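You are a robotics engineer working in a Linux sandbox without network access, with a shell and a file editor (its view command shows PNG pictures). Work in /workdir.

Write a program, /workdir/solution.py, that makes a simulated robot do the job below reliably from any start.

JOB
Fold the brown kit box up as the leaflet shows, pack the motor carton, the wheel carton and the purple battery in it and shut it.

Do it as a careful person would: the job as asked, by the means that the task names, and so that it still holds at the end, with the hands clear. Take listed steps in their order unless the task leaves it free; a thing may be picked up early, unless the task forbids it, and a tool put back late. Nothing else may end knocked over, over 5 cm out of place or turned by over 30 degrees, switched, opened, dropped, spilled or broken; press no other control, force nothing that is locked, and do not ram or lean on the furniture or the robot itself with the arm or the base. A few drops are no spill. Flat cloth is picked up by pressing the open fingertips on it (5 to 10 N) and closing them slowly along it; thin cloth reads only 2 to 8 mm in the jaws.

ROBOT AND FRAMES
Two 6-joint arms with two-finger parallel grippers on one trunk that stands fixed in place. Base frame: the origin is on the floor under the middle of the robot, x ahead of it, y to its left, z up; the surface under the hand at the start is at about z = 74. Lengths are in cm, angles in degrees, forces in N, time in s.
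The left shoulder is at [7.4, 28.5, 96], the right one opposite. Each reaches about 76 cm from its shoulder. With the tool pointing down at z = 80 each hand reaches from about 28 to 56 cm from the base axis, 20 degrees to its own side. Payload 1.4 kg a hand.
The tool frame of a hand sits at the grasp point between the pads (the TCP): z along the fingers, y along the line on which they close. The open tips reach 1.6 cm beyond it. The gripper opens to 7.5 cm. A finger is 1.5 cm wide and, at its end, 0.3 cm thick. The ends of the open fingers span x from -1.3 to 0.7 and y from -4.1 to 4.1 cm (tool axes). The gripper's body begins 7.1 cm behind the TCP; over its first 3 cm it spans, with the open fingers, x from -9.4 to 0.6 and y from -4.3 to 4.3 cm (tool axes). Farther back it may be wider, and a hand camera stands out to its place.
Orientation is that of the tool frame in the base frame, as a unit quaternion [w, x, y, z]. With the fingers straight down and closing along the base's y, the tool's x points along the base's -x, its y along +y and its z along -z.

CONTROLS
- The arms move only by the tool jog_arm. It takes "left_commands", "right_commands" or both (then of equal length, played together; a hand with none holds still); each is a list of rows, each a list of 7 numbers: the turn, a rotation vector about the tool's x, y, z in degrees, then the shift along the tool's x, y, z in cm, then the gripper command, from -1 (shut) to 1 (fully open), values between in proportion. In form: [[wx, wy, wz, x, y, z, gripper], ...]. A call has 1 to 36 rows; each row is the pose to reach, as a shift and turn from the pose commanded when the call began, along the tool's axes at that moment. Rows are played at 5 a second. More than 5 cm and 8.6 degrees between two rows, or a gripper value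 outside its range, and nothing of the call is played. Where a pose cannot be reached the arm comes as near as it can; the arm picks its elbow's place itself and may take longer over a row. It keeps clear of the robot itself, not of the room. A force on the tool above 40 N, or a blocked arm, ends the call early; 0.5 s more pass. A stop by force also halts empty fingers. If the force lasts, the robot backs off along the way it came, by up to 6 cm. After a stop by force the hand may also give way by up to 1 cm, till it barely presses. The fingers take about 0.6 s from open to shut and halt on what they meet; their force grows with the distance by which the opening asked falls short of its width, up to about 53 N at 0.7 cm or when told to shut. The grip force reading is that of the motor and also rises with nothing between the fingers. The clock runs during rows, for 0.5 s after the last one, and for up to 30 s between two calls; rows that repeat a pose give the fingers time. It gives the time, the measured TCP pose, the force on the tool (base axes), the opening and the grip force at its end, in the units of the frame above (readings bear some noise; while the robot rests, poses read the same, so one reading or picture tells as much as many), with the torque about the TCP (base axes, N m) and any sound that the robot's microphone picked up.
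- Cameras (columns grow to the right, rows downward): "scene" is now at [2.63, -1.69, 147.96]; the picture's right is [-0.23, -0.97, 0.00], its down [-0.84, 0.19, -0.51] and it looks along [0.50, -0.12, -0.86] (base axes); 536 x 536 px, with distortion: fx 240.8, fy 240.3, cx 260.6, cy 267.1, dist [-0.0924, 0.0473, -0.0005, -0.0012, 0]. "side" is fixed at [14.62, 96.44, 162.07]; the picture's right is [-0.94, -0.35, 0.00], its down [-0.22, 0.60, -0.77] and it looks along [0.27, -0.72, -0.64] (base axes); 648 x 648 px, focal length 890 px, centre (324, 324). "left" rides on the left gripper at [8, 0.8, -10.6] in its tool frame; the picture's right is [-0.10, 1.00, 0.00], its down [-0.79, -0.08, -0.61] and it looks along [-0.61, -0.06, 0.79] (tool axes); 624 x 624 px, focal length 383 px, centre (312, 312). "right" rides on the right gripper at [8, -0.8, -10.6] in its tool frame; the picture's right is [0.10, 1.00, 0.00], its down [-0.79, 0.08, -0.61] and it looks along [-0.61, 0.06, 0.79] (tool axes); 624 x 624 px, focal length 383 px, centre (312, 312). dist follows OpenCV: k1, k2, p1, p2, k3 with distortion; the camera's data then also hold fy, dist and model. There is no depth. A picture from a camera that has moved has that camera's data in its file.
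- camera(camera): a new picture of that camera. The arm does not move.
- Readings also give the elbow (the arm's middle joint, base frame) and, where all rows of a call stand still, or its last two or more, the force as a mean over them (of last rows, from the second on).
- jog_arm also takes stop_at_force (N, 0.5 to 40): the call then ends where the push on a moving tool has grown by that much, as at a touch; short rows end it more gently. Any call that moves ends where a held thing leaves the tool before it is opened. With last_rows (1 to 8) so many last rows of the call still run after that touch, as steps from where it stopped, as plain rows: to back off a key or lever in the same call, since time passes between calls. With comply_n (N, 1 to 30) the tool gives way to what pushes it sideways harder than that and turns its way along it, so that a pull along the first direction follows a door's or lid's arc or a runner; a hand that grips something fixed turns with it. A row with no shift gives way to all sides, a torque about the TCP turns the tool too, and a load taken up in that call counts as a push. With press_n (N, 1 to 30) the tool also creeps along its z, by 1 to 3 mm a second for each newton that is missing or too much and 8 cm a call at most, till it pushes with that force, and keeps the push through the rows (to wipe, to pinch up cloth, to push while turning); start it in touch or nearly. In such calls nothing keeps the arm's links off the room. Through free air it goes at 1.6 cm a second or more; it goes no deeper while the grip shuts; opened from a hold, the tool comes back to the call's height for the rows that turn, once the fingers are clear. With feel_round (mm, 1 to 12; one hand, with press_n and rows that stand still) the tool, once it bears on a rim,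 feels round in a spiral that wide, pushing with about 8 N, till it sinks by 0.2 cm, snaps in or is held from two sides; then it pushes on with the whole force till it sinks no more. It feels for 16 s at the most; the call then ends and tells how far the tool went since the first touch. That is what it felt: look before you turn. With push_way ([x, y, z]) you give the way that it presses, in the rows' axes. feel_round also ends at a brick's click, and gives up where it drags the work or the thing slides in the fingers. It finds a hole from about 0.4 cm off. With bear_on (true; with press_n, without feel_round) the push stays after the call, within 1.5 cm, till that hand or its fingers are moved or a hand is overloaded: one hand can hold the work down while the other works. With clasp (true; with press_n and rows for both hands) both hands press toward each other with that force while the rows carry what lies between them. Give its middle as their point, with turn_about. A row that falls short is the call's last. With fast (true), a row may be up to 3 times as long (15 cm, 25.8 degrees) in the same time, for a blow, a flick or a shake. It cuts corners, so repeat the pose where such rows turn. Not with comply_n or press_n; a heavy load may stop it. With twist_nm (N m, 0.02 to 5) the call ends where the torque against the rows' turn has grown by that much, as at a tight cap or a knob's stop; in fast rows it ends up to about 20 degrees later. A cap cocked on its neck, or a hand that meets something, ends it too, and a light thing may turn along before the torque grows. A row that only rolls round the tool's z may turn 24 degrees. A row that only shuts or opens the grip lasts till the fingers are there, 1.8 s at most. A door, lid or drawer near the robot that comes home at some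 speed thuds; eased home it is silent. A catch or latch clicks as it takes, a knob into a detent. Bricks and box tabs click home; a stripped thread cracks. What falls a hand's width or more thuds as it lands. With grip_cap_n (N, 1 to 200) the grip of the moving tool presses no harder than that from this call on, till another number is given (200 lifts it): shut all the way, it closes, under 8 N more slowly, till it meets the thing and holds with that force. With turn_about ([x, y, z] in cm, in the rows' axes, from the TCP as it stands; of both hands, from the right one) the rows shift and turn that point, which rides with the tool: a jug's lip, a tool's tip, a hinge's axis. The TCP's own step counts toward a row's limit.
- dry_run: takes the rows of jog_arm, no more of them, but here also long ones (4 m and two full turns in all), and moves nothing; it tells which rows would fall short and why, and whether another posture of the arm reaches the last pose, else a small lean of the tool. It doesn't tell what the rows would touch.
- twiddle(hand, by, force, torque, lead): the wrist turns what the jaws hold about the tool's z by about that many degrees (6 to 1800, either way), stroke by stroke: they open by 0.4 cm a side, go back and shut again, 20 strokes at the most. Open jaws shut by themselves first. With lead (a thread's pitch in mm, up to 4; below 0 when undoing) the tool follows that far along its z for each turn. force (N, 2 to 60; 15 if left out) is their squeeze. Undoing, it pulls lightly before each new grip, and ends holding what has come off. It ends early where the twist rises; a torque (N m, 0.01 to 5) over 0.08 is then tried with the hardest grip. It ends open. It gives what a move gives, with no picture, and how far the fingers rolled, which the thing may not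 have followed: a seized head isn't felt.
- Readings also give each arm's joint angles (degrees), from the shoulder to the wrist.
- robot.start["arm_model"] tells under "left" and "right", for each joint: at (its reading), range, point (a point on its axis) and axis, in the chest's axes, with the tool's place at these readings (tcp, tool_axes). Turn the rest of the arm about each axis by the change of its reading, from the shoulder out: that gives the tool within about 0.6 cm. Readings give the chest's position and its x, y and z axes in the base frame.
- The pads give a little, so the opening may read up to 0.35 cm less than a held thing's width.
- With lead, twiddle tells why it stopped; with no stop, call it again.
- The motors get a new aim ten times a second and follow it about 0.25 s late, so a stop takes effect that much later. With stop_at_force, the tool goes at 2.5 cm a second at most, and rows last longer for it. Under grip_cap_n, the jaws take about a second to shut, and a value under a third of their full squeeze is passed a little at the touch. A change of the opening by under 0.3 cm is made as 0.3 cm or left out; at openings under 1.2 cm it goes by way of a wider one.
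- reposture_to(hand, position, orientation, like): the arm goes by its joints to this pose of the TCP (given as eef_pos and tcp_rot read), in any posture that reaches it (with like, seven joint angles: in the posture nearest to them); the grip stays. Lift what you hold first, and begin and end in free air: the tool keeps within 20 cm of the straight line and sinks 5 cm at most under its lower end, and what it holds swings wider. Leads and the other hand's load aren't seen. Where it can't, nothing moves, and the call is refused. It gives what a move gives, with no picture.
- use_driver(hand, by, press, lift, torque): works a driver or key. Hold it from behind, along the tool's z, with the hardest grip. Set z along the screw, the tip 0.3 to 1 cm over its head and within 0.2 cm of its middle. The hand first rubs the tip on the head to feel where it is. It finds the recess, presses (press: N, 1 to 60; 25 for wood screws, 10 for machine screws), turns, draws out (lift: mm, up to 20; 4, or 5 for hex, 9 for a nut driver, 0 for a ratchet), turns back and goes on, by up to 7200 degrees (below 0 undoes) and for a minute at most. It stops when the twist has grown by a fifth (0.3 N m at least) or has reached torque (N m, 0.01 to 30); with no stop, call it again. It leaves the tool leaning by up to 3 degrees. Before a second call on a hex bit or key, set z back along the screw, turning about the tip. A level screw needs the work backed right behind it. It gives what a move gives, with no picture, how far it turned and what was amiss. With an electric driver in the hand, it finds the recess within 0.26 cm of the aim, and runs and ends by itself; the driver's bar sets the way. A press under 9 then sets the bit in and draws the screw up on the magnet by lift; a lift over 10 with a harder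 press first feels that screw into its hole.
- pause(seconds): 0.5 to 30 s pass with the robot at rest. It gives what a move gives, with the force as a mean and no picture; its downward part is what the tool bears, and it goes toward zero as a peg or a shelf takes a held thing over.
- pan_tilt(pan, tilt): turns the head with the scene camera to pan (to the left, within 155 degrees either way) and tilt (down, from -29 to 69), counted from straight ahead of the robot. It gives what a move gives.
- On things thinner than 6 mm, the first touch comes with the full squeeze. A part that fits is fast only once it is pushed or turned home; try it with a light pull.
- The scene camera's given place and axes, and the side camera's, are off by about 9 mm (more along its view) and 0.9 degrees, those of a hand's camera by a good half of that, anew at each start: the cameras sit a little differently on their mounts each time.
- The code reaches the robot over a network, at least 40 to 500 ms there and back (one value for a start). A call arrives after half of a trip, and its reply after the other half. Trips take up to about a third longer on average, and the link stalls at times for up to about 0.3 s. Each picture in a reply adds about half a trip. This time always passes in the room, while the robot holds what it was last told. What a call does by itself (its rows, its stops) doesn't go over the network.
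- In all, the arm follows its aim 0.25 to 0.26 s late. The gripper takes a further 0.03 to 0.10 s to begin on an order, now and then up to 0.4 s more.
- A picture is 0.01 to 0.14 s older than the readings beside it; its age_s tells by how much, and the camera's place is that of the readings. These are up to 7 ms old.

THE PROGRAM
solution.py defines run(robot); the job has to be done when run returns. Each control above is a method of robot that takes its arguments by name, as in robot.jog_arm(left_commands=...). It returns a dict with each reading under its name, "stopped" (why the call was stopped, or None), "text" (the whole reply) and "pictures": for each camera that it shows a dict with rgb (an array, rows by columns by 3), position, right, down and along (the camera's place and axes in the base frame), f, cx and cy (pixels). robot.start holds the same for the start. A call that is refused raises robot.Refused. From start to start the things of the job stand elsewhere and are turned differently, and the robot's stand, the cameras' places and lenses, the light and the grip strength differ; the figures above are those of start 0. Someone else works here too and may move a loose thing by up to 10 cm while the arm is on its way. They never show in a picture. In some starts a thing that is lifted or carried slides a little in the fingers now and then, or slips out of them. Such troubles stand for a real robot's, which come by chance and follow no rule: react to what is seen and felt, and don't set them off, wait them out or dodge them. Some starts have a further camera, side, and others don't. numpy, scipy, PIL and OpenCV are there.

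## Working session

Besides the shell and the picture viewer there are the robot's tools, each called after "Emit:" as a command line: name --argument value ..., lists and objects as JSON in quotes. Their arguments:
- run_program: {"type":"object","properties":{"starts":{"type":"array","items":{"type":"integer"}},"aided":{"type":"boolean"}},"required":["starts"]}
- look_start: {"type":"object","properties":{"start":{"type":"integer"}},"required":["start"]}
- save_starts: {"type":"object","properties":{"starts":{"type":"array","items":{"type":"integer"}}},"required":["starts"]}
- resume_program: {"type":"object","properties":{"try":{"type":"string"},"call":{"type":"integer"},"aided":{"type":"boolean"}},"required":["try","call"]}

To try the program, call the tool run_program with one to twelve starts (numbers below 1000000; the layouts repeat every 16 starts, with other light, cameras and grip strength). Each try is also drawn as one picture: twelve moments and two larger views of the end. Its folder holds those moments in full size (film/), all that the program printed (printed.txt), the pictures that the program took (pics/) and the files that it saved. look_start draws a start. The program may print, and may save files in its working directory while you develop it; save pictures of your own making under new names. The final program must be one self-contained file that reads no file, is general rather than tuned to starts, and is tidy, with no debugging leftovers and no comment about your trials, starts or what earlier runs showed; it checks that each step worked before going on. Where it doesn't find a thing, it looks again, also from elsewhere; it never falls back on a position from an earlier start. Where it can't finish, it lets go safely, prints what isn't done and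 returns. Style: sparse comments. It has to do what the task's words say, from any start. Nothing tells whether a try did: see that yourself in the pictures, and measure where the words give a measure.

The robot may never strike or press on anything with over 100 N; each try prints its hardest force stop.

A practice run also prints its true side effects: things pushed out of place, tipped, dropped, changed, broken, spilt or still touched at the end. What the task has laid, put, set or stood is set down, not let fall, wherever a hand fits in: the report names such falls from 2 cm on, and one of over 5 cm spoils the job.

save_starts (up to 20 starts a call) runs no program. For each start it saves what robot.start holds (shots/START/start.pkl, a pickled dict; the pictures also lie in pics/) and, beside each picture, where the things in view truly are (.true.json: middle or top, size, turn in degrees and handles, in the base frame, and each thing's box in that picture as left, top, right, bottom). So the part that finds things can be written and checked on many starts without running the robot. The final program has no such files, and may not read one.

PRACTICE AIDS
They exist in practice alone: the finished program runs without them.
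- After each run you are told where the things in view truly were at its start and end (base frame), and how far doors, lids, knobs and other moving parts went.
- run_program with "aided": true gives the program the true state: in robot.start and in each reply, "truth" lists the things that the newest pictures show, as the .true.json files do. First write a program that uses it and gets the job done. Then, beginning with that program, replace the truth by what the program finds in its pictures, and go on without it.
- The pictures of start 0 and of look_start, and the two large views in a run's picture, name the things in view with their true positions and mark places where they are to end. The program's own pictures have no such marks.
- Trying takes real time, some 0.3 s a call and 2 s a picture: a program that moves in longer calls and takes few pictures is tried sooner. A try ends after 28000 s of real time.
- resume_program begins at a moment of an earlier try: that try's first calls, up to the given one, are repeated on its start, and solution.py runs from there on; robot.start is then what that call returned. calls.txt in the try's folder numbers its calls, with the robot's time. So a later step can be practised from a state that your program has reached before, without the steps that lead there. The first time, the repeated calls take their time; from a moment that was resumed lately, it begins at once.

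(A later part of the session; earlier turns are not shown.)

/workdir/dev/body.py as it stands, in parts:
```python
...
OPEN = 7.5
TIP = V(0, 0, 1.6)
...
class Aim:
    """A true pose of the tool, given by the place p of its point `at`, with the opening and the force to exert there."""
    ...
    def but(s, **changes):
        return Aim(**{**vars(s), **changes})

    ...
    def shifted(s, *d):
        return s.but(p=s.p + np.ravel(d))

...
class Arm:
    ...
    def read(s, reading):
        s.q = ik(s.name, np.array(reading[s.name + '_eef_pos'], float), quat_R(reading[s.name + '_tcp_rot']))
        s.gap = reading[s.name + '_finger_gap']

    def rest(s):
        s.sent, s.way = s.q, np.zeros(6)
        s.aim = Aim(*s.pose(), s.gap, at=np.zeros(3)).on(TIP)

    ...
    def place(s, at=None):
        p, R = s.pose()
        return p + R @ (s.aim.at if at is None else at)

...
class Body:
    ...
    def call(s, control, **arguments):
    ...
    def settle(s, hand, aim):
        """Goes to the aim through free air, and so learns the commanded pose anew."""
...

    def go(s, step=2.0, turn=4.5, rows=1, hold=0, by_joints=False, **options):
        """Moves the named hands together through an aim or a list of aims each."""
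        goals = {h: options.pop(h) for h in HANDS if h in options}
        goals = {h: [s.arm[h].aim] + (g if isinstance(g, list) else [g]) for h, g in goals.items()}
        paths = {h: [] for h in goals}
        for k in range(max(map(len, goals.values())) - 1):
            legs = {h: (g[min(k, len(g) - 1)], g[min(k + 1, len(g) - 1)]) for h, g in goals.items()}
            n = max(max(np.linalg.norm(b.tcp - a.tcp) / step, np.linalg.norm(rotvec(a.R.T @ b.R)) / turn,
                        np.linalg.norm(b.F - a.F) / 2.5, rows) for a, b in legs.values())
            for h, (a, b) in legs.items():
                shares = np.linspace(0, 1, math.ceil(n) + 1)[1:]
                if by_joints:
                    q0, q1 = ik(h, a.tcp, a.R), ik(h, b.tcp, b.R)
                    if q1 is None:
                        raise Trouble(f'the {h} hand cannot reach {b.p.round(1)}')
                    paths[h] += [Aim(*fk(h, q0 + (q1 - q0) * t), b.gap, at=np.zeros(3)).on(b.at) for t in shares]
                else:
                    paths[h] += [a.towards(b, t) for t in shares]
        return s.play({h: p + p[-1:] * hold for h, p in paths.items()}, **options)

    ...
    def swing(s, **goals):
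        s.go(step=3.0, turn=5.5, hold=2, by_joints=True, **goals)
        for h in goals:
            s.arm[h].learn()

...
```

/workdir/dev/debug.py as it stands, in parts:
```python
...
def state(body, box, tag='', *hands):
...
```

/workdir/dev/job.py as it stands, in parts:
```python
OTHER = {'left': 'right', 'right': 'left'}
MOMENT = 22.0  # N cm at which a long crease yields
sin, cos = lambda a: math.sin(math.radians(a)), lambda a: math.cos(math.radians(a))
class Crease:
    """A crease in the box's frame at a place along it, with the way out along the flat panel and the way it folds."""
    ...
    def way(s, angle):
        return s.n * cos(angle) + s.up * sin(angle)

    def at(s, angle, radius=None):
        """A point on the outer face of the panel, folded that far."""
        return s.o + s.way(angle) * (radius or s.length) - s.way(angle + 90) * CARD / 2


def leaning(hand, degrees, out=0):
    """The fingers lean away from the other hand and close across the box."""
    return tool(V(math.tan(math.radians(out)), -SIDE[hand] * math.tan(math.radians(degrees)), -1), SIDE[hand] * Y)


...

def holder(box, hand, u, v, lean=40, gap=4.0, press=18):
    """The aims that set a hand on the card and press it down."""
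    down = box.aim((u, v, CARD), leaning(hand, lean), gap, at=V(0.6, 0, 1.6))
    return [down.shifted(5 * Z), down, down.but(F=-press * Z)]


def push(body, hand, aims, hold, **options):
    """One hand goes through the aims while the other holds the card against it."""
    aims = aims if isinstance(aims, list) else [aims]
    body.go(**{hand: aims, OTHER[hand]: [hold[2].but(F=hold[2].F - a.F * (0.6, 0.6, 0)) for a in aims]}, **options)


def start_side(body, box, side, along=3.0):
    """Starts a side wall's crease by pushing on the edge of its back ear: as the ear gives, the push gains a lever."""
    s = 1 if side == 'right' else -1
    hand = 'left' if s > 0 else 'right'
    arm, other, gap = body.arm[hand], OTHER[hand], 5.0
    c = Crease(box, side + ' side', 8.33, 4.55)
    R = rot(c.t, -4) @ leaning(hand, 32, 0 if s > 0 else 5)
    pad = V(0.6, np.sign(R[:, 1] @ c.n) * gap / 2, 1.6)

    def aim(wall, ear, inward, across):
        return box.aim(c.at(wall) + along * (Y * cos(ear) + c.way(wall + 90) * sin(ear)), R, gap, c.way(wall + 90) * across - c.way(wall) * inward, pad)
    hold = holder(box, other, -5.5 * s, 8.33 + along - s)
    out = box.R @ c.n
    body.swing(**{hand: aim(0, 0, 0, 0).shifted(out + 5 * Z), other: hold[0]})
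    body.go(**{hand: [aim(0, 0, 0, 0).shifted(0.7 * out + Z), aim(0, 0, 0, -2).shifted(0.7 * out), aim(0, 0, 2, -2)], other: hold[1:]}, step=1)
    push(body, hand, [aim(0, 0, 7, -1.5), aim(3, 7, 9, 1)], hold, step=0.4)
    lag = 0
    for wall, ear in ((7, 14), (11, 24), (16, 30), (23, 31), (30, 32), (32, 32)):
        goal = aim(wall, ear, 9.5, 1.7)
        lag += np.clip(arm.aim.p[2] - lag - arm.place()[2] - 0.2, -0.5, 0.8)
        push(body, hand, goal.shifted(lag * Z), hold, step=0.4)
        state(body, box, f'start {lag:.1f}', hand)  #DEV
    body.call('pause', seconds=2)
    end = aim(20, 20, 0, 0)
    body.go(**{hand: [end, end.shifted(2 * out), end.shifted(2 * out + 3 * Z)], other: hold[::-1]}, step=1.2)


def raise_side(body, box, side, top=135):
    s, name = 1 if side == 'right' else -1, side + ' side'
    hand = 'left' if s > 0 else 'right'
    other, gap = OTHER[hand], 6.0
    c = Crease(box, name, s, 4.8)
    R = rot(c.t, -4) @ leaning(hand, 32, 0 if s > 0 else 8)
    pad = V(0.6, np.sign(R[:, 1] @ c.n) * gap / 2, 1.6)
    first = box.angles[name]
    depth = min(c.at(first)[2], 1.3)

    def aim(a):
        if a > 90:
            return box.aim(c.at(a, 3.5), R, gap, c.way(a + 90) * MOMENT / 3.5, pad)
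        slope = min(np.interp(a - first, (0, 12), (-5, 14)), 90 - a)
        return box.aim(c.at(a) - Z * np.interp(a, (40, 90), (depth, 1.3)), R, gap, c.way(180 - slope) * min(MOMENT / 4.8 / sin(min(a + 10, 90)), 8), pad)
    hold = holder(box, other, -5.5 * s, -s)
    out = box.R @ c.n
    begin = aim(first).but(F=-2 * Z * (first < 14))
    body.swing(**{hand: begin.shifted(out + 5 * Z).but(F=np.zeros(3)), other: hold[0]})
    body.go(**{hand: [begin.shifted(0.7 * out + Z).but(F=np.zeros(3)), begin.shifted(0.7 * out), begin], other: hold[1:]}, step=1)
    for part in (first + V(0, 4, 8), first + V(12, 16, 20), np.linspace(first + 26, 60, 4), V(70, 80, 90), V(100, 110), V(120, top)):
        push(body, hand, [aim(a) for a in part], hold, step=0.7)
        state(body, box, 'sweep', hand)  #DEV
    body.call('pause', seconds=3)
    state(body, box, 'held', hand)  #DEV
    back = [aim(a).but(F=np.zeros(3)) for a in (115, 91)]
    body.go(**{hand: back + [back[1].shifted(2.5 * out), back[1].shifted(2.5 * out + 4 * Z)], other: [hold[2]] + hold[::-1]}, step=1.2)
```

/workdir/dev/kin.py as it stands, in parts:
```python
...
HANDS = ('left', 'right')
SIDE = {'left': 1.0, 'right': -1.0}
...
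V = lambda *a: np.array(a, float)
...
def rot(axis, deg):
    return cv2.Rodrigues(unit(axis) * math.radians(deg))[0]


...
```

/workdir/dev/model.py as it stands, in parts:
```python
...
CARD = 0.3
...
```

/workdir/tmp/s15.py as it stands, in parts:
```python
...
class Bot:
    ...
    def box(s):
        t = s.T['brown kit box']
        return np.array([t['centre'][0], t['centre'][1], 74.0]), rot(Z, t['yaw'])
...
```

```bash
cd /workdir; cat dev/see.py dev/sight.py
```

```text
class View:
    """A picture with its camera; R holds the camera's right, down and along as columns."""
    def __init__(s, pic):
        s.rgb = pic['rgb']
        s.p, s.R = np.array(pic['position'], float), np.array([pic['right'], pic['down'], pic['along']], float).T
        s.K = np.array([[pic['f'], 0, pic['cx']], [0, pic.get('fy', pic['f']), pic['cy']], [0, 0, 1]], float)
        if 'dist' in pic:
            s.rgb = cv2.undistort(s.rgb, s.K, np.array(pic['dist'], float))
        c = cv2.GaussianBlur(s.rgb.astype(np.float32), (0, 0), 0.6)
        s.grey = np.log(c[..., :2].mean(2) + 10)
        s.free = np.ones(s.grey.shape, np.uint8)

    def project(s, P, pose=None):
        p, R = pose or (s.p, s.R)
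        q = (P - p) @ R
        return q[..., :2] / np.maximum(q[..., 2:], 1e-3) * s.K.diagonal()[:2] + s.K[:2, 2]

    def ground(s, uv, z):
        d = np.concatenate([(uv - s.K[:2, 2]) / s.K.diagonal()[:2], np.ones_like(uv[..., :1])], -1) @ s.R.T
        return s.p + d * (z - s.p[2]) / d[..., 2:]

    def sample(s, image, uv):
        flat = uv.reshape(len(uv), -1, 2).astype(np.float32)
        return cv2.remap(image, flat, None, cv2.INTER_LINEAR, borderMode=cv2.BORDER_CONSTANT).reshape(uv.shape[:-1])


def placed(angles):
    F = frames(angles)
    R = np.array([F[n][0] for n in NAMES])[SITE_PANEL]
    t = np.array([F[n][1] for n in NAMES])[SITE_PANEL]
    return F, R, np.einsum('nij,nj->ni', R, SITE_AT) + t


class Edges:
    """How well the picture shows each piece of edge, at offsets across its expected place."""
    def __init__(s, view, pose, angles, reach, which=None):
        eye = pose[0]
        F, R, P = placed(angles)
        half, up = np.einsum('nij,nj->ni', R, SITE_HALF), R[:, :, 2]
        out = np.cross(half, up)
        out /= np.linalg.norm(out, axis=1, keepdims=True)
        look = eye - P
        face = np.sign((look * up).sum(1))
        crease = SITE_CHILD >= 0
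        bend = np.array([angles.get(n, 0.0) for n in NAMES])[SITE_CHILD] * crease
        shows = ~crease & ((look * out).sum(1) > 0)
        s.lift = np.where(shows, 0, face * CARD / 2)[:, None] * up
        s.lift -= (crease * face * CARD / 2 * np.tan(np.radians(np.clip(bend, 0, 100)) / 2))[:, None] * out
        P = P + s.lift
        uv = view.project(P, pose)
        along = (view.project(P + half, pose) - view.project(P - half, pose)) / 2
        length = np.linalg.norm(along, axis=1)
        normal = along[:, ::-1] * [-1, 1] / (length[:, None] + 1e-6)
        across = lambda d: abs(((view.project(P + d, pose) - uv) * normal).sum(1))
        width = np.where(crease, across(0.3 * out), shows * across(CARD / 2 * up))
        ok = (((P - eye) @ pose[1][:, 2]) > 4) & (length > 1.5) & (view.sample(view.free, uv) > 0)
        ok &= ~crease | (abs((look * up).sum(1)) > 0.15 * np.linalg.norm(look, axis=1))
        if which is not None:
            ok &= which
        ok[ok] = ~hidden(F, eye, P[ok])
        s.view, s.ids = view, np.flatnonzero(ok)
        s.uv, s.normal, s.lift = uv[ok], normal[ok], s.lift[ok]
        s.offsets = np.arange(-reach, reach + 0.1, 0.5)
        if not ok.any():
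            s.odds = np.zeros((0, len(s.offsets)))
            return
        pad = 16
        steps = np.arange(-reach - pad / 2, reach + pad / 2 + 0.1, 0.5)
        grid = (s.uv[:, None, None] + steps[:, None, None] * s.normal[:, None, None]
                + np.linspace(-0.85, 0.85, 9)[:, None] * along[ok][:, None, None])
        grey, seen = view.sample(view.grey, grid).mean(2), view.sample(view.free, grid).min(2) > 0
        rows, mid = np.arange(len(grey))[:, None], np.arange(len(s.offsets)) + pad
        at = lambda k: grey[rows, mid + k]
        flank = np.clip(np.round(2 * width[ok] + 3), 4, pad).astype(int)[:, None]
        core = np.clip(np.round(width[ok]), 1, 4).astype(int)[:, None]
        line = np.minimum(at(flank), at(-flank)) - (at(core) + at(0) + at(-core)) / 3
        step = abs(at(2) + at(3) - at(-2) - at(-3) - 0.3 * (at(8) - at(-8))) / 2
        flat = (crease & (bend < 20))[ok, None]
        sure = (shows & (width > 0.6))[ok, None]
        strength = np.where(flat, line / 0.018, np.where(sure, np.maximum(line / 0.05, np.minimum(step / 0.04, 0.8)),
                                                         np.maximum(line / 0.05, step / 0.025)))
        strength = np.maximum(strength, 0)
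        odds = 0.05 + strength ** 2 / (1 + strength ** 2) * (1 + 0.15 * np.minimum(strength, 6))
        valid = seen[rows, mid] & seen[rows, mid + flank] & seen[rows, mid - flank]
        s.odds = np.where(valid, odds, 0.2)

    def shift(s, pose, P):
        return ((s.view.project(P[s.ids] + s.lift, pose) - s.uv) * s.normal).sum(1)

    def match(s, shift, sigma):
        """The likely offset of each piece near the given one, and its weight."""
        near = np.exp(-0.5 * ((s.offsets - shift[:, None]) / sigma) ** 2)
        w = near * s.odds ** 2
        total = w.sum(1) + 1e-9
        level = total / (near.sum(1) + 1e-9)
        return (w * s.offsets).sum(1) / total, level / (level + 0.1)

    def score(s, shift):
        k = np.clip(np.round((shift - s.offsets[0]) * 2), 0, len(s.offsets) - 1).astype(int)
        return np.log(s.odds[np.arange(len(k)), k] / 0.2)


def refine(views, state, x0, spread, sigmas=(6, 4, 3, 2, 1.5, 1), which=None):
    """Fits x to the edges in the views; state(x) gives each camera's pose in the box's frame, and the angles."""
    x = np.array(x0, float)
    for sigma in sigmas:
        poses, angles = state(x)
        edges = [Edges(v, p, angles, np.ceil(3 * sigma + 2), which) for v, p in zip(views, poses)]

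        def shifts(x):
            poses, angles = state(x)
            P = placed(angles)[2]
            return [e.shift(p, P) for e, p in zip(edges, poses)]
        zero = np.concatenate(shifts(x))
        J = np.array([np.concatenate(shifts(x + 0.01 * d)) - zero for d in np.eye(len(x))]).T / 0.01
        cuts, dx = np.cumsum([len(e.ids) for e in edges])[:-1], np.zeros(len(x))
        for _ in range(8):
            now = np.split(J @ dx, cuts)
            aim, w = map(np.concatenate, zip(*[e.match(d, sigma) for e, d in zip(edges, now)]))
            w = w / (1.0 + 0.3 * sigma ** 2)
            info = J.T @ (J * w[:, None])
            new = np.linalg.solve(info + np.diag(spread ** -2.0), J.T @ (w * aim) + (x0 - x) / spread ** 2)
            dx += 1.5 * (new - dx)
        x += dx
    scores = [e.score(d) for e, d in zip(edges, np.split(J @ dx, cuts))]
    return x, info, edges, scores


def cardish(view):
    """Leaves out of the view what is not coloured like card or wood."""
    c = cv2.GaussianBlur(view.rgb.astype(np.float32), (0, 0), 1.5)
    warm = (c[..., 0] - c[..., 2]) / (c[..., 0] + 8)
    other = cv2.morphologyEx((warm < 0.3).astype(np.uint8), cv2.MORPH_OPEN, np.ones((7, 7)))
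    view.free = 1 - cv2.dilate(other, np.ones((7, 7)))
    return view


def search(view, middle, reach, yaws, scale, count=4):
    """The likeliest places (x, y, yaw) of the flat blank within reach of middle."""
    n = cv2.getOptimalDFTSize(int(2 * (reach + 36) * scale))
    axis = (np.arange(n) - n // 2) / scale
    P = np.stack([*np.meshgrid(middle[0] + axis, middle[1] + axis), np.full((n, n), middle[2] + CARD)], -1)
    uv = view.project(P)
    seen = cv2.erode(view.sample(view.free, uv) * ((P - view.p) @ view.R[:, 2] > 3), np.ones((5, 5)))
    g = cv2.GaussianBlur(view.sample(cv2.GaussianBlur(view.grey, (0, 0), 0.1 + scale / 4), uv), (0, 0), 0.3 * scale)
    xx, yy, xy = (cv2.Sobel(g, -1, *d, ksize=3) for d in ((2, 0), (0, 2), (1, 1)))
    lines = (xx - yy + 2j * xy) * (xx + yy > 0) * seen
    lines /= abs(lines) + 4 * np.median(abs(lines[lines != 0])) if lines.any() else 1
    spectrum = fft2(lines.astype(np.complex64))
    at = np.concatenate([SITE_AT + t * SITE_HALF for t in (-0.75, -0.25, 0.25, 0.75)]) @ [1, 1j, 0]
    way = np.tile(SITE_HALF @ [1, 1j, 0], 4)
    near = abs(axis) <= reach
    found = []
    for yaw in yaws:
        turn = np.exp(1j * np.radians(yaw))
        q, pattern = at * turn * scale, np.zeros((n, n), np.complex64)
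        np.add.at(pattern, (np.round(q.imag).astype(int), np.round(q.real).astype(int)), -(way * turn) ** 2 / abs(way))
        fit = ifft2(spectrum * fft2(pattern).conj()).real[near][:, near]
        i, j = np.unravel_index(fit.argmax(), fit.shape)
        found.append((fit[i, j], middle[0] + axis[near][j], middle[1] + axis[near][i], yaw))
    best = []
    for _, *x in sorted(found, reverse=True):
        if all((abs(np.subtract(x, b)) > (2, 2, 3)).any() for b in best):
            best.append(np.array(x))
    return best[:count]


PARKED = {h: Aim((27, 42 * SIDE[h], 98), DOWN, OPEN) for h in HANDS}


class Box:
    """Where the box is believed to stand, and how far each panel is folded."""
    def __init__(s, x, y, yaw):
        s.angles = {n: 0.0 for n in NAMES[1:]}
        s.move(x, y, yaw)

    def move(s, x, y, yaw):
        s.place = V(x, y, yaw)
        s.o, s.R = V(x, y, TABLE), rot(Z, yaw)

    def at(s, *uvw):
        return s.o + s.R @ np.ravel(uvw)

    def local(s, p):
        return (p - s.o) @ s.R

    def aim(s, p, R, gap=0.0, F=(0, 0, 0), at=TIP):
        return Aim(s.at(p), s.R @ R, gap, s.R @ F, at)


def fit_blank(view, guesses, spread, sigmas):
    """The camera's pose over the flat blank: score, pose, and the information on shifts and turns about a point ahead of it."""
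    best = None
    ahead = view.R[:, 2] * 15
    for x, y, yaw in guesses:
        B = rot(Z, yaw)
        pivot, arm, R = B.T @ (view.p + ahead - (x, y, TABLE)), -B.T @ ahead, B.T @ view.R
        state = lambda d: ([(pivot + d[:3] + turned(d[3:]) @ arm, turned(d[3:]) @ R)], {})
        d, info, _, (score,) = refine([view], state, np.zeros(6), spread, sigmas)
        if best is None or score.sum() > best[0].sum():
            best = score, state(d)[0][0], info
    return best if len(best[0]) > 50 and best[0].mean() > 0.85 else None


def find_blank(body):
    for pan, tilt in ((None, None), (10, 55), (-10, 62), (25, 62)):
        if pan is not None:
            body.call('pan_tilt', pan=pan, tilt=tilt)
        view = body.view('scene')
        guesses = search(view, V(42, 8, TABLE), 26, np.arange(-180, 180, 2), 3)
        fit = fit_blank(view, guesses, V(3, 3, 1, 0.7, 0.7, 3), (2, 1.5, 1, 1))
        if fit:
            p, R = fit[1]
            yaw = rotvec(view.R @ R.T)[2]
            aside = rot(Z, yaw) @ (p - R[:, 2] * p[2] / R[2, 2])
            return Box(*(view.ground(view.K[:2, 2], TABLE) - aside)[:2], yaw)
    raise Trouble('the flat box was not found')


def fingertips(views):
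    """The ends of the open fingers in the picture and on the tool; they are dark in every view."""
    red = np.max([cv2.GaussianBlur(v.rgb[..., 0].astype(np.float32), (0, 0), 0.5) for v in views], 0)
    ends, found = np.array([(0.5, s * (OPEN / 2 + 0.15), 1.55) for s in (-1, 1)]), []
    for corner in views[0].project(ends, views[0].eye).astype(int) - 40:
        w = cv2.resize(red[corner[1]:corner[1] + 90, corner[0]:corner[0] + 80], None, fx=4, fy=4, interpolation=cv2.INTER_CUBIC)
        dark = w < (np.percentile(w[200:], 5) + np.median(w[:200])) / 2
        labels = cv2.connectedComponents(cv2.morphologyEx(dark.astype(np.uint8), cv2.MORPH_OPEN, np.ones((9, 9))))[1]
        ys, xs = np.nonzero(labels == np.bincount(labels[-1], minlength=2)[1:].argmax() + 1)
        if not len(ys):
            raise Trouble('a fingertip does not show in its camera')
        found.append(corner + V(xs[ys < ys.min() + 16].mean() + 0.5, ys.min()) / 4 - 0.5)
    return np.array(found), ends


def survey_poses(arm, box, count):
    """Poses over the blank that differ widely in their joints, the first looking straight down."""
    poses = []
    for v, out, across, roll in itertools.product((-6, 8), (0.1, 0.5, 0.9), (-0.5, 0, 0.5), (-90, -45, 0, 45, 90)):
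        target = box.at(0, v, 0)
        radial = unit(target - (6, 30 * SIDE[arm.name], TABLE))
        R = tool(radial * out + np.cross(Z, radial) * across - Z, rot(Z, roll) @ -radial)
        aim = Aim(target - R[:, 2] * 11 / math.sqrt(-R[2, 2]) - R[:, 0] * 2, R, OPEN)
        parts = aim.p + np.array([(8, 0, -12), (-9, 0, -12), (0, 0, -20)]) @ R.T
        if arm.room(aim) > 10 and parts[:, 0].min() > 24 and parts[:, 2].min() > TABLE + 10 and parts[:, 0].max() < box.o[0] + 14:
            poses.append((aim, arm.joints(aim), (R @ V(-0.3, 0, 0.95))[2]))
    if len(poses) < count:
        raise Trouble(f'the box is out of the {arm.name} hand\'s reach')
    chosen = [min(poses, key=lambda p: p[2])]
    while len(chosen) < count:
        chosen.append(max(poses, key=lambda p: min(np.linalg.norm((p[1] - c[1]) * (2, 2, 2, 1, 1, 0.6)) for c in chosen)))
    return [c[0] for c in chosen]


def adjust(body, box, rough, sightings, tips):
    """Fits the joints' errors, the cameras' mounts and the blank's place to all that was seen."""
    def misses(x):
        B, out = rot(Z, x[2]), [(x[:3] - rough) / body.doubt]
        for h, errors in zip(HANDS, x[3:].reshape(2, 12)):
            out.append(errors / np.repeat([3.5, 0.5, 0.5], [6, 3, 3]))
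            for view, (p, R), weight in sightings[h]:
                P, C = view.arm.camera(view.q, view.eye, errors[:6], errors[6:])
                P, C = B.T @ (P - (*x[:2], TABLE)), B.T @ C
                out.append(weight @ np.r_[P + 15 * C[:, 2] - p - 15 * R[:, 2], rotvec(C @ R.T)])
            if h in tips:
                view, pixels, ends = tips[h]
                out.append((view.project(ends, (view.eye[0] + errors[6:9], turned(errors[9:]) @ view.eye[1])) - pixels).ravel())
        return np.concatenate(out)
    x = np.concatenate([box.place] + [np.r_[a.offset, a.mount] for a in body.arm.values()])
    x = least_squares(misses, x, loss='soft_l1', f_scale=2.0, x_scale='jac', max_nfev=30).x
    box.move(*x[:3])
    for arm, errors in zip(body.arm.values(), x[3:].reshape(2, 12)):
        arm.offset, arm.mount = errors[:6], errors[6:]
        arm.aim = Aim(*fk(arm.name, arm.sent - arm.way * arm.slack + arm.sag + arm.offset), arm.aim.gap, at=np.zeros(3)).on(TIP)
    return misses(x)


def calibrate(body, box):
    rough, sightings, tips = box.place, {h: [] for h in HANDS}, {}
    for h, arm in body.arm.items():
        views = []
        for aim in survey_poses(arm, box, 10):
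            body.swing(**{h: aim})
            view = body.view(h)
            views.append(view)
            fit = fit_blank(view, [box.place], V(1, 1, 1, 2, 2, 2), (6, 4, 3, 2, 1.5, 1)) if sightings[h] else None
            fit = fit or fit_blank(view, search(view, box.o, 7, box.place[2] + np.arange(-12, 13, 1.5), 4), V(3, 3, 3, 6, 6, 3), (10, 8, 6, 4, 3, 2, 1.5, 1, 1))
            if fit:
                noise = np.linalg.inv(fit[2] + 1e-3 * np.eye(6)) + np.diag(np.repeat([0.12, 0.3], 3) ** 2)
                sightings[h].append((view, fit[1], np.linalg.cholesky(np.linalg.inv(noise)).T))
                if len(sightings[h]) >= 6:
                    tips[h] = (view, *fingertips(views))
                m = adjust(body, box, rough, sightings, tips)
                print(h, len(fit[0]), round(fit[0].mean(), 2), 'rms', np.sqrt((m ** 2).mean()).round(2), arm.offset.round(1), arm.mount.round(2), box.place.round(2))  #DEV
            else: print(h, 'missed')  #DEV
            if h in tips:
                break
        else:
            raise Trouble(f'the {h} camera did not make out the flat box')
        body.swing(**{h: PARKED[h]})
```

View /workdir/start0/pics/000_side.png

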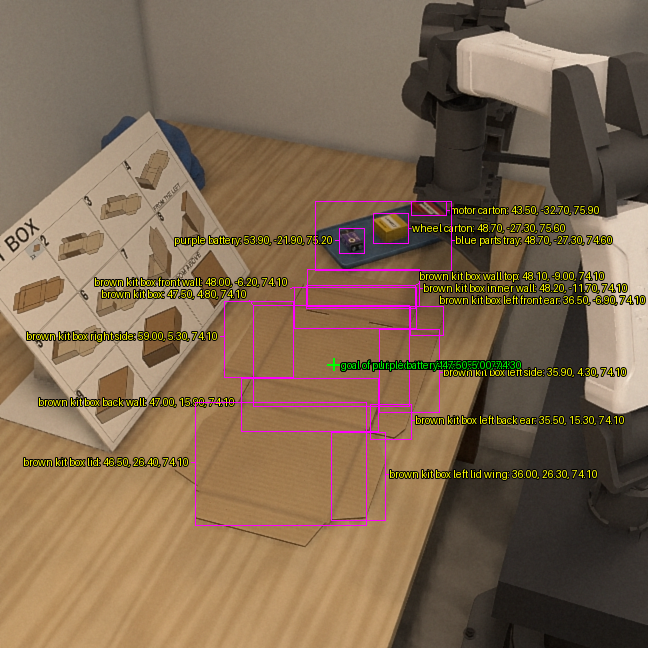

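```bash
cd /workdir; cat mk.py dev/mock.py dev/coll.py dev/e34.py dev/e35.py show.sh dev/lib.py; ls runs | tail -20; ls tmp | head -60
```

```text
#!/usr/bin/env python3
# mk.py exp.py [run checkpoint]
import sys, base64, zlib, glob, os, pickle
mods=[m for m in ('kin','model','see','body','sight','job','debug') if os.path.exists(f'/workdir/dev/{m}.py')]
s=''.join(open(f'/workdir/dev/{m}.py').read() for m in mods)+'\n\n'+open(f'/workdir/dev/{sys.argv[1]}.py').read()
if len(sys.argv)>2:
    d=glob.glob(f'/workdir/runs/{sys.argv[2]}*')[0]; k=sys.argv[3]; raw=open(f'{d}/cp_{k}.pkl','rb').read() if os.path.exists(f'{d}/cp_{k}.pkl') else pickle.load(open(f'{d}/cps.pkl','rb'))[int(k) if k.isdigit() else k]
    n=int(d.split('start')[1])
    s+=f'\nSAVED={base64.b64encode(zlib.compress(raw))!r}\nHAS_SIDE={os.path.exists(d+"/pics/000_side.png") or os.path.exists(f"/workdir/shots/{n}/pics/000_side.png")}\n'
    print('resume',os.path.basename(d),pickle.loads(raw)['calls'])
open('/workdir/solution.py','w').write(s)
import sys, json, glob, os, runpy, pickle
sys.path.insert(0,'/workdir/dev')
from kin import *
import coll
class Mock:
    body=None
    class Refused(Exception): pass
    def __init__(s, n):
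        s.start=pickle.load(open(f'/workdir/shots/{n}/start.pkl','rb'))
        T={}
        for f in glob.glob(f'/workdir/shots/{n}/pics/*.true.json'):
            for t in json.load(open(f))['things']: T[t['name']]=t
        if len(sys.argv)>4: T['brown kit box']['centre'][:2]=map(float,sys.argv[2:4]); T['brown kit box']['yaw']=float(sys.argv[4])
        s.start['truth']=list(T.values()); s.trace=[]; s.near={}
        s.cur=dict(s.start,text='clock: 0'); s.P={h:(np.array(s.start[h+'_eef_pos']),quat_R(s.start[h+'_tcp_rot'])) for h in HANDS}
    def resume(s, body, T):
        s.cur['truth']=list(T.values())
        for h,a in body.arm.items(): s.P[h]=fk(h,a.sent); s.put(h,*fk(h,a.q))
    def put(s,h,p,R): s.cur[h+'_eef_pos']=list(p); s.cur[h+'_tcp_rot']=R_quat(R)
    def reposture_to(s,hand,position,orientation):
        s.P[hand]=np.array(position),quat_R(orientation); s.put(hand,*s.P[hand]); return dict(s.cur)
    def jog_arm(s, left_commands=None, right_commands=None, **kw):
        part=sys._getframe(3).f_locals['part']; hands=sys._getframe(3).f_locals['hands']; body=sys._getframe(3).f_locals['s']
        f=sys._getframe(3); 
        while f.f_code.co_name in ('play','go','swing','<lambda>'): f=f.f_back
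        for row in part:
            Q={h:(row[hands.index(h)][0],row[hands.index(h)][2]) if h in hands else (body.arm[h].sent,body.arm[h].aim) for h in HANDS}
            A={h:ik(h,Q[h][1].tcp,Q[h][1].R) for h in HANDS}; g={h:Q[h][1].gap for h in HANDS}
            v=[coll.apart(A['left'],A['right'],*g.values()),coll.apart(Q['left'][0],Q['right'][0],*g.values()),min(min(coll.plate(h,A[h],g[h]),coll.plate(h,Q[h][0],g[h])) for h in HANDS),min(coll.floor(h,A[h],g[h]) for h in HANDS),min(body.arm[h].room(Q[h][1]) for h in HANDS),0]
            k=f'{f.f_code.co_name}:{f.f_lineno}'; s.near[k]=np.minimum(s.near.get(k,99),v)
        off=np.max([abs(r[0]-body.arm[h].joints(r[2])) for row in part for h,r in zip(hands,row)],0); s.near[k][5]=min(s.near[k][5],-off.max())
        if os.environ.get('OFF') and off.max()>9: print(sys._getframe(1).f_globals['D'].calls+1,k,off.round(0),np.max([np.linalg.norm(fk(h,r[0])[0]-fk(h,body.arm[h].joints(r[2]))[0]) for row in part for h,r in zip(hands,row)]).round(1))
        for row in part: s.trace.append({h:(dict(vars(row[hands.index(h)][2])) if h in hands else dict(vars(body.arm[h].aim))) for h in HANDS})
        for h,rows in (('left',left_commands),('right',right_commands)):
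            if rows is None: continue
            assert 1<=len(rows)<=36
            p0,R0=s.P[h]; pp,Rp=p0,R0
            for row in rows:
                R=R0@turned(row[:3]); p=p0+R0@row[3:6]
                k=3 if kw.get('fast') else 1
                assert np.linalg.norm(p-pp)<=5*k and np.linalg.norm(rotvec(R.T@Rp))<=8.6*k, ('row too long',np.linalg.norm(p-pp),np.linalg.norm(rotvec(R.T@Rp)))
                pp,Rp=p,R
            s.P[h]=(p,R); s.put(h,*fk(h,body.arm[h].joints(part[-1][hands.index(h)][2]))); s.cur[h+'_finger_gap']=(rows[-1][6]+1)*3.75 or (6.0 if kw.get('grip_cap_n',200)<30 else 0)
        s.cur['clock']+=len(part)*0.2+0.7
        return dict(s.cur)
    def camera(s,camera): return dict(pictures={camera:s.start['pictures'].get(camera,s.start['pictures']['scene'])},truth=s.cur['truth'])
    def pause(s,seconds): return s.cur
    def pan_tilt(s,**k): return s.cur
if __name__=='__main__':
    os.chdir('/workdir/tmp')
    m=Mock(int(sys.argv[1])); runpy.run_path(os.environ.get('SOL','/workdir/solution.py'))['run'](m); pickle.dump(m.trace,open('trace.pkl','wb'))
    bad=[l for l in open('out.txt') if 'FAILED' in l]
    print(bad or 'mock ok', round(m.cur['clock']))
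    for k,v in m.near.items():
        if (v<(2,2,1,0.5,4,-12)).any(): print('  near',k,'arms/sent/plate/table/joint/bend',v.round(1))
import numpy as np
from kin import *
_S=[('t',(0,0,0.5),1.0,1),('t',(-1.5,0,-3),1.8,1),('t',(-6,0,-6),2,1),('t',(-1,0,-6),2,1),('t',(-4.4,0,-9),4.5,0),('t',(-4.4,0,-13),3.5,0),('t',(8,0,-11),3,0),('t',(3,0,-11),2,0),('t',(7,0,-14),2,0),
   ('4',(7.4,0,0),3,0),('4',(7.4,0,5.5),3.3,0),('4',(0,2,0),3.5,0),('4',(0,-2,0),3.5,0),('4',(3.5,0,4),3,0),('f',(-6,0,0),3,0),('f',(-12,0,0),3,0),('f',(-18,0,0),3,0),('f',(-24.5,0,-6),4.5,0)]
_S=[(k,c,r,sg*f) for k,c,r,f in _S for sg in ((1,-1) if f else (1,))]
RAD=np.array([s[2] for s in _S])
def balls(h,q,gap):
    p,R,(sh,el,j4,w,R4)=fk(h,q,True); R3=R4@rot(Y,-q[3])
    return np.array([p+R@(V(*c)+Y*f*gap/2) if k=='t' else j4+R4@V(*c) if k=='4' else j4+R3@V(*c) for k,c,_,f in _S])
def apart(ql,qr,gl,gr):
    a,b=balls('left',ql,gl),balls('right',qr,gr)
    return (np.linalg.norm(a[:,None]-b[None],axis=2)-RAD[:,None]-RAD[None]).min()
def plate(h,q,gap):
    a=balls(h,q,gap)[:-2]; d=np.maximum(np.maximum(a-(16,45,89.3),V(-20,-45,83)-a),0)
    return (np.linalg.norm(d,axis=1)-RAD[:-2]).min()
def floor(h,q,gap):
    return (balls(h,q,gap)[4:,2]-RAD[4:]).min()-74
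def exp(body, box):
    true_box(box)
    for side in ('right', 'left'):
        attempt(body, box, start_side, side); look(body, box, **{side + '_side': 10})
    for side in ('right', 'left'):
        attempt(body, box, raise_side, side); look(body, box, **{side + '_side': 75})
def exp(body, box):
    true_box(box)
    for s, v, down in ((-1, 11, 2), (-1, 11, -1), (-1, 0, 2), (1, 11, 2), (1, 11, -1)):
        hand = 'left' if s > 0 else 'right'
        arm, other, gap = body.arm[hand], OTHER[hand], 5.0
        c = Crease(box, 'right side' if s > 0 else 'left side', v, 4.55 if v else 4.8)
        R = rot(c.t, -4) @ leaning(hand, 32, 0 if s > 0 else 5)
        aim = lambda N, T: box.aim(c.at(0), R, gap, Z * T - c.n * N, V(0.6, np.sign(R[:, 1] @ c.n) * gap / 2, 1.6))
        hold = holder(box, other, -9 * s, v - s, press=16)
        out = box.R @ c.n
        log = []
        try:
            body.swing(**{hand: aim(0, 0).shifted(out + 5 * Z), other: hold[0]})
            body.go(**{hand: [aim(0, 0).shifted(0.7 * out + Z), aim(0, -2).shifted(0.7 * out), aim(2, -2)], other: hold[1:]}, step=1)
            for N in range(7, 14):
                push(body, hand, aim(N, -down), hold, rows=3)
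                e = arm.sent - arm.q
                log.append(f"{N}:{np.linalg.norm(fk(hand, arm.sent)[0] - fk(hand, arm.q)[0]):.1f}cm/{np.linalg.norm(D.last[hand + '_force']):.0f}N/{abs(e).max():.0f}")
            body.go(**{hand: [aim(0, 0), aim(0, 0).shifted(out + 3 * Z)], other: hold[::-1]})
        except Trouble as e:
            log.append(str(e)[:60])
            if not MOCK(body):
                for h in HANDS: body.settle(h, Aim(body.arm[h].place(TIP) + 5 * Z, body.arm[h].aim.R))
        print(hand, v, down, *log); true_box(box)
#!/bin/bash
# show.sh [cols] [size]: output and pictures of the newest run
R=${RUN:-$(ls -d runs/* | tail -1)}; echo $R; cat $R/out.txt 2>/dev/null | cut -c1-260; tail -5 $R/printed.txt | cut -c1-300
F=$(ls $R/pics/*.png | grep -v /000_); [ -n "$F" ] && python3 dev/mont.py tmp/a.png ${1:-4} ${2:-480} $F
import sys,pickle,json,glob,os,time
for _f in ('kin','model','see','body','sight'): exec(open(f'/workdir/dev/{_f}.py').read())
np.set_printoptions(suppress=True,linewidth=200,precision=2)
def draw(view,pose,angles,scores=None,edges=None,k=1):
    im=cv2.resize(view.rgb[...,::-1],None,fx=k,fy=k,interpolation=cv2.INTER_CUBIC).copy()
    e=Edges(view,pose,angles,2); sc=e.score(np.zeros(len(e.ids)))
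    for p,s in zip(e.uv,sc): cv2.circle(im,(int((p[0]+.5)*k*8-4),int((p[1]+.5)*k*8-4)),10,(0,255,0) if s>0.3 else (0,0,255) if s<-0.3 else (0,255,255),-1,cv2.LINE_AA,3)
    return im
def grid(ims,cols,sz=None,out='/workdir/tmp/a.png'):
    ims=[cv2.resize(i,(sz,sz),interpolation=cv2.INTER_AREA) if sz else i for i in ims]
    while len(ims)%cols: ims.append(ims[0]*0)
    cv2.imwrite(out,np.vstack([np.hstack(ims[i:i+cols]) for i in range(0,len(ims),cols)]))
def start(n): return pickle.load(open(f'/workdir/shots/{n}/start.pkl','rb'))
def truth(n):
    return {t['name'].replace('brown kit box ',''):t for f in glob.glob(f'/workdir/shots/{n}/pics/*.true.json') for t in json.load(open(f))['things']}
def truebox(T): t=T['brown kit box']; return Box(*t['centre'][:2],t['yaw'])
041_start11
042_start11
043_start11
044_start11
045_start11
046_start11
047_start11
048_start11
049_start11
050_start11
051_start11
052_start11
053_start11
054_start11
055_start11
056_start11
057_start11
058_start11
059_start11
060_start11
a.png
all_scene.png
all_side.png
b.png
b1.py
blk.py
c1.py
c2.py
c3.py
c4.py
col.pkl
cp_cal.pkl
cps.pkl
crop.py
f1.pkl
f1.py
f2.py
g1.pkl
g1.py
g2.py
g3.py
g4.py
g5.py
j1.py
log.pkl
o.py
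out.txt
s1.py
s15.py
s2.py
s3.py
t1.py
t2.py
top.py
trace.pkl
z1.py
```

```bash
cd /workdir; python3 - <<'E'
import re
s=open('dev/coll.py').read()
s=s.replace("('4',(7.4,0,0),3,0),('4',(7.4,0,5.5),3.3,0),('4',(0,2,0),3.5,0),('4',(0,-2,0),3.5,0),('4',(3.5,0,4),3,0)","('4',(7.4,0,0),3.7,0),('4',(7.4,0,5.5),4.0,0),('4',(0,2,0),4.1,0),('4',(0,-2,0),4.1,0),('4',(3.5,0,4),3.7,0)")
open('dev/coll.py','w').write(s)
s=open('dev/job.py').read()
s=s.replace('''def holder(box, hand, u, v, lean=40, gap=4.0, press=18):
    """The aims that set a hand on the card and press it down."""
    down = box.aim((u, v, CARD), leaning(hand, lean), gap, at=V(0.6, 0, 1.6))''','''def holder(box, hand, u, v, lean=40, gap=4.0, press=18, turn=0):
    """The aims that set a hand on the card and press it down."""
    down = box.aim((u, v, CARD), rot(Z, turn) @ leaning(hand, lean), gap, at=V(0.6, 0, 1.6))''')
a=s.index('def raise_side')
s=s[:a]+'''def raise_side(body, box, side, top=135):
    s, name = 1 if side == 'right' else -1, side + ' side'
    hand = 'left' if s > 0 else 'right'
    other = OTHER[hand]
    c = Crease(box, name, 2.5 * s, 4.8)
    first = box.angles[name]
    depth = min(c.at(first)[2], 1.3)

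    def aim(a):
        gap = np.interp(a, (20, 45, 70), (6, 3.2, 2.4))
        R = rot(c.t, -4) @ leaning(hand, 32, 0 if s > 0 else np.interp(a, (20, 60), (8, 20)))
        pad = V(0.6, np.sign(R[:, 1] @ c.n) * gap / 2, 1.6)
        if a > 90:
            return box.aim(c.at(a, 3.5), R, gap, c.way(a + 90) * MOMENT / 3.5, pad)
        slope = min(np.interp(a - first, (0, 12), (-5, 14)), 90 - a)
        return box.aim(c.at(a) - Z * np.interp(a, (40, 90), (depth, 1.3)), R, gap, c.way(180 - slope) * min(MOMENT / 4.8 / sin(min(a + 10, 90)), 8), pad)
    hold = holder(box, other, -6 * s if s > 0 else 4, -1.5 * s, turn=-15 * (s > 0))
    out = box.R @ c.n
    begin = aim(first).but(F=-2 * Z * (first < 14))
    body.swing(**{hand: begin.shifted(out + 5 * Z).but(F=np.zeros(3)), other: hold[0]})
    body.go(**{hand: [begin.shifted(0.7 * out + Z).but(F=np.zeros(3)), begin.shifted(0.7 * out), begin], other: hold[1:]}, step=1)
    for part in (first + V(0, 4, 8), first + V(12, 16, 20), np.linspace(first + 26, 60, 4), V(70, 80, 90), V(100, 110), V(120, top)):
        push(body, hand, [aim(a) for a in part], hold, step=0.7)
        state(body, box, 'sweep', hand)  #DEV
    body.call('pause', seconds=3)
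    state(body, box, 'held', hand)  #DEV
    back = [aim(a).but(F=np.zeros(3)) for a in (115, 91, 75)]
    body.go(**{hand: back + [back[-1].shifted(5 * Z)], other: [hold[2]] * 2 + hold[1::-1]}, step=1.2)
'''
open('dev/job.py','w').write(s)
s=open('dev/body.py').read()
s=s.replace('''    def go(s, step''','''    def recover(s):
        """Draws both hands back from whatever they touch."""
        rows = {h + '_commands': [[0, 0, 0, 0, 0, -back, min(a.gap + 1.5, OPEN) / 3.75 - 1] for back in (0, 0, 2, 4, 6)] for h, a in s.arm.items()}
        s.call('jog_arm', **rows)
        for h, arm in s.arm.items():
            arm.rest()
            s.settle(h, arm.aim.shifted(0, 2 * SIDE[h], 5))

    def go(s, step''')
open('dev/body.py','w').write(s)
s=open('dev/debug.py').read()
s=s.replace('''            for h in HANDS: body.settle(h, Aim(body.arm[h].place(TIP) + 5 * Z, body.arm[h].aim.R))''','''            state(body, box, 'stop', *HANDS); body.recover()''')
open('dev/debug.py','w').write(s)
E
./mk.py e34 049 34; OFF=1 python3 dev/mock.py 11; grep -i -h "block" runs/060*/out.txt runs/058*/out.txt | cut -c1-250
```

```text
resume 049_start11 34
36 start_side:751 [ 0.  8.  5. 10.  3.  1.] 15.2
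37 push:734 [ 2.  8.  4. 14.  8.  3.] 14.7
38 push:734 [ 2.  8.  4. 14.  8.  3.] 13.4
39 push:734 [ 2.  8.  4. 15.  8.  3.] 13.3
40 push:734 [ 2.  8.  4. 15.  8.  3.] 13.3
41 push:734 [ 2.  8.  4. 14.  8.  3.] 13.4
42 push:734 [ 2.  8.  4. 14.  8.  3.] 13.4
43 push:734 [ 2.  8.  4. 14.  8.  3.] 13.4
45 start_side:761 [ 1.  8.  5. 10.  7.  2.] 15.2
58 raise_side:784 [ 0.  7.  4. 11.  2.  1.] 13.1
59 push:734 [ 1.  7.  4. 12.  6.  3.] 12.5
60 push:734 [ 1.  7.  3. 11.  6.  3.] 11.0
66 raise_side:791 [ 1.  7.  4. 11.  4.  1.] 13.1
69 push:734 [ 2.  7.  5. 10.  7.  3.] 12.2
70 push:734 [ 2.  7.  5. 10.  8.  3.] 12.1
mock ok 76
  near push:734 arms/sent/plate/table/joint/bend [  5.8  -0.9   3.6   2.2  30.9 -14.5]
  near start_side:761 arms/sent/plate/table/joint/bend [  7.4   0.4   2.8   2.2  30.6 -10.3]
   !! 63 stopped in row 3 (left hand): the arm was blocked (hand on something outside); the commanded pose is now the measured one
right 0 2 7:4.1cm/13N/6 8:4.8cm/14N/6 9:5.4cm/15N/7 10:6.1cm/14N/8 11:6.8cm/15N/9 12:7.5cm/16N/10 stopped in row 3 (left hand): the arm was blocked (hand on s
   !! 50 stopped in row 2 (right hand): the arm was blocked (hand on something outside); the commanded pose is now the measured one
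start_side ('left',) stopped in row 2 (right hand): the arm was blocked (hand on something outside); the commanded pose is now the measured one
```

```bash
cd /workdir; sed -i "s/in ('play','go','swing','<lambda>')/in ('play','go','swing','<lambda>','push')/; s/k=f'{f.f_code.co_name}:{f.f_lineno}'/k=f'{f.f_code.co_name}:{f.f_lineno}:{f.f_locals.get(\"side\",\"\")}'/" dev/mock.py; python3 dev/mock.py 11; cat tmp/out.txt | cut -c1-150 | tail -32
```

```text
mock ok 76
  near start_side:752:right arms/sent/plate/table/joint/bend [  8.6   4.1   8.1   2.2  35.5 -13.6]
  near start_side:757:right arms/sent/plate/table/joint/bend [  7.1   2.3   9.2   2.2  35.6 -14.5]
  near start_side:752:left arms/sent/plate/table/joint/bend [ 9.5 -0.9  5.   2.2 30.9 -7.9]
  near start_side:757:left arms/sent/plate/table/joint/bend [ 8.  -0.9  5.1  2.2 30.9 -8.5]
  near start_side:761:left arms/sent/plate/table/joint/bend [ 8.2  0.4  2.8  2.2 30.9 -7.4]
  near raise_side:786:left arms/sent/plate/table/joint/bend [  6.1   1.7   3.6   2.2  48.3 -10.3]
[38 12s] start -0.2: box 0.0 0.0 0.2 y0 t0 |  | l 13.6,11.2,1.1 e -0.0,0.0,0.0 F -10,0,1 g 5.0/0
[39 13s] start -0.2: box 0.0 0.0 0.2 y0 t0 |  | l 13.4,11.1,1.9 e -0.0,0.0,-0.0 F -10,-0,-0 g 5.0/0
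[40 14s] start -0.2: box 0.0 0.0 0.2 y0 t0 |  | l 13.2,10.9,2.5 e 0.0,-0.0,0.0 F -10,0,-1 g 5.0/0
[41 16s] start -0.2: box 0.0 0.0 0.2 y0 t0 |  | l 12.8,10.9,3.0 e -0.0,0.0,0.0 F -9,0,-2 g 5.0/0
[42 17s] start -0.2: box 0.0 0.0 0.2 y0 t0 |  | l 12.4,10.9,3.5 e 0.0,-0.0,0.0 F -9,0,-3 g 5.0/0
[43 18s] start -0.2: box 0.0 0.0 0.2 y0 t0 |  | l 12.2,10.9,3.6 e -0.0,0.0,0.0 F -9,-0,-4 g 5.0/0
[49 30s] start -0.2: box 0.0 0.0 0.2 y0 t0 |  | r -13.6,11.2,1.1 e -0.0,-0.0,0.0 F 10,-0,1 g 5.0/0
[50 31s] start -0.2: box 0.0 0.0 0.2 y0 t0 |  | r -13.4,11.1,1.9 e -0.0,-0.0,0.0 F 10,-0,-0 g 5.0/0
[51 32s] start -0.2: box 0.0 0.0 0.2 y0 t0 |  | r -13.2,10.9,2.5 e -0.0,0.0,0.0 F 10,0,-1 g 5.0/0
[52 33s] start -0.2: box 0.0 0.0 0.2 y0 t0 |  | r -12.8,10.9,3.0 e 0.0,-0.0,-0.0 F 9,0,-2 g 5.0/0
[53 34s] start -0.2: box 0.0 0.0 0.2 y0 t0 |  | r -12.4,10.9,3.5 e 0.0,0.0,-0.0 F 9,-0,-3 g 5.0/0
[54 35s] start -0.2: box 0.0 0.0 0.2 y0 t0 |  | r -12.2,10.9,3.6 e 0.0,0.0,-0.0 F 9,0,-4 g 5.0/0
[59 47s] sweep: box 0.0 0.0 0.2 y0 t0 |  | l 13.8,2.5,0.7 e 0.0,-0.0,0.0 F -8,-0,1 g 6.0/0
[60 48s] sweep: box 0.0 0.0 0.2 y0 t0 |  | l 13.4,2.5,1.6 e -0.0,0.0,0.0 F -7,-0,2 g 4.9/0
[61 50s] sweep: box 0.0 0.0 0.2 y0 t0 |  | l 11.7,2.5,3.2 e -0.0,0.0,0.0 F -5,-0,1 g 2.7/0
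[62 51s] sweep: box 0.0 0.0 0.2 y0 t0 |  | l 9.3,2.5,3.7 e -0.0,0.0,0.0 F -5,-0,-0 g 2.4/0
[63 52s] sweep: box 0.0 0.0 0.2 y0 t0 |  | l 8.1,2.5,3.5 e 0.0,-0.0,0.0 F -6,0,-2 g 2.4/0
[64 54s] sweep: box 0.0 0.0 0.2 y0 t0 |  | l 6.8,2.5,2.7 e -0.0,-0.0,0.0 F -4,-0,-4 g 2.4/0
[65 54s] held: box 0.0 0.0 0.2 y0 t0 |  | l 6.8,2.5,2.7 e -0.0,-0.0,0.0 F -4,-0,-4 g 2.4/0
[69 65s] sweep: box 0.0 0.0 0.2 y0 t0 |  | r -13.8,-2.5,0.7 e -0.0,0.0,0.0 F 8,-0,1 g 6.0/0
[70 66s] sweep: box 0.0 0.0 0.2 y0 t0 |  | r -13.4,-2.5,1.6 e 0.0,0.0,0.0 F 7,0,2 g 4.9/0
[71 68s] sweep: box 0.0 0.0 0.2 y0 t0 |  | r -11.7,-2.5,3.2 e -0.0,-0.0,-0.0 F 5,-0,1 g 2.7/0
[72 70s] sweep: box 0.0 0.0 0.2 y0 t0 |  | r -9.3,-2.5,3.7 e 0.0,0.0,0.0 F 5,-0,-0 g 2.4/0
[73 71s] sweep: box 0.0 0.0 0.2 y0 t0 |  | r -8.1,-2.5,3.5 e -0.0,-0.0,0.0 F 6,0,-2 g 2.4/0
[74 72s] sweep: box 0.0 0.0 0.2 y0 t0 |  | r -6.8,-2.5,2.7 e 0.0,0.0,0.0 F 4,-0,-4 g 2.4/0
[75 72s] held: box 0.0 0.0 0.2 y0 t0 |  | r -6.8,-2.5,2.7 e 0.0,0.0,0.0 F 4,-0,-4 g 2.4/0
```

```bash
cd /workdir; python3 - <<'E'
s=open('dev/job.py').read()
s=s.replace("hold = holder(box, other, -5.5 * s, 8.33 + along - s)","hold = holder(box, other, -6.5 * s, 8.33 + along - s)")
s=s.replace("R = rot(c.t, -4) @ leaning(hand, 32, 0 if s > 0 else 5)","R = rot(c.t, -4) @ leaning(hand, 35, 0 if s > 0 else 8)")
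s=s.replace("-6 * s if s > 0 else 4,","-6 * s if s > 0 else 5,")
open('dev/job.py','w').write(s)
E
./mk.py e34 049 34; python3 dev/mock.py 11
```

```text
resume 049_start11 34
mock ok 77
  near start_side:752:right arms/sent/plate/table/joint/bend [  9.7   5.3   7.2   2.2  34.3 -13.4]
  near start_side:757:right arms/sent/plate/table/joint/bend [  8.1   3.5   8.3   2.2  34.4 -14.4]
  near start_side:752:left arms/sent/plate/table/joint/bend [11.1  0.3  4.5  2.2 30.8 -7.9]
  near start_side:757:left arms/sent/plate/table/joint/bend [ 9.3  0.3  4.5  2.2 30.8 -8.5]
  near start_side:761:left arms/sent/plate/table/joint/bend [ 9.5  1.6  2.2  2.2 30.8 -7.4]
  near raise_side:786:left arms/sent/plate/table/joint/bend [  6.9   1.7   3.6   2.2  48.3 -10.2]
```

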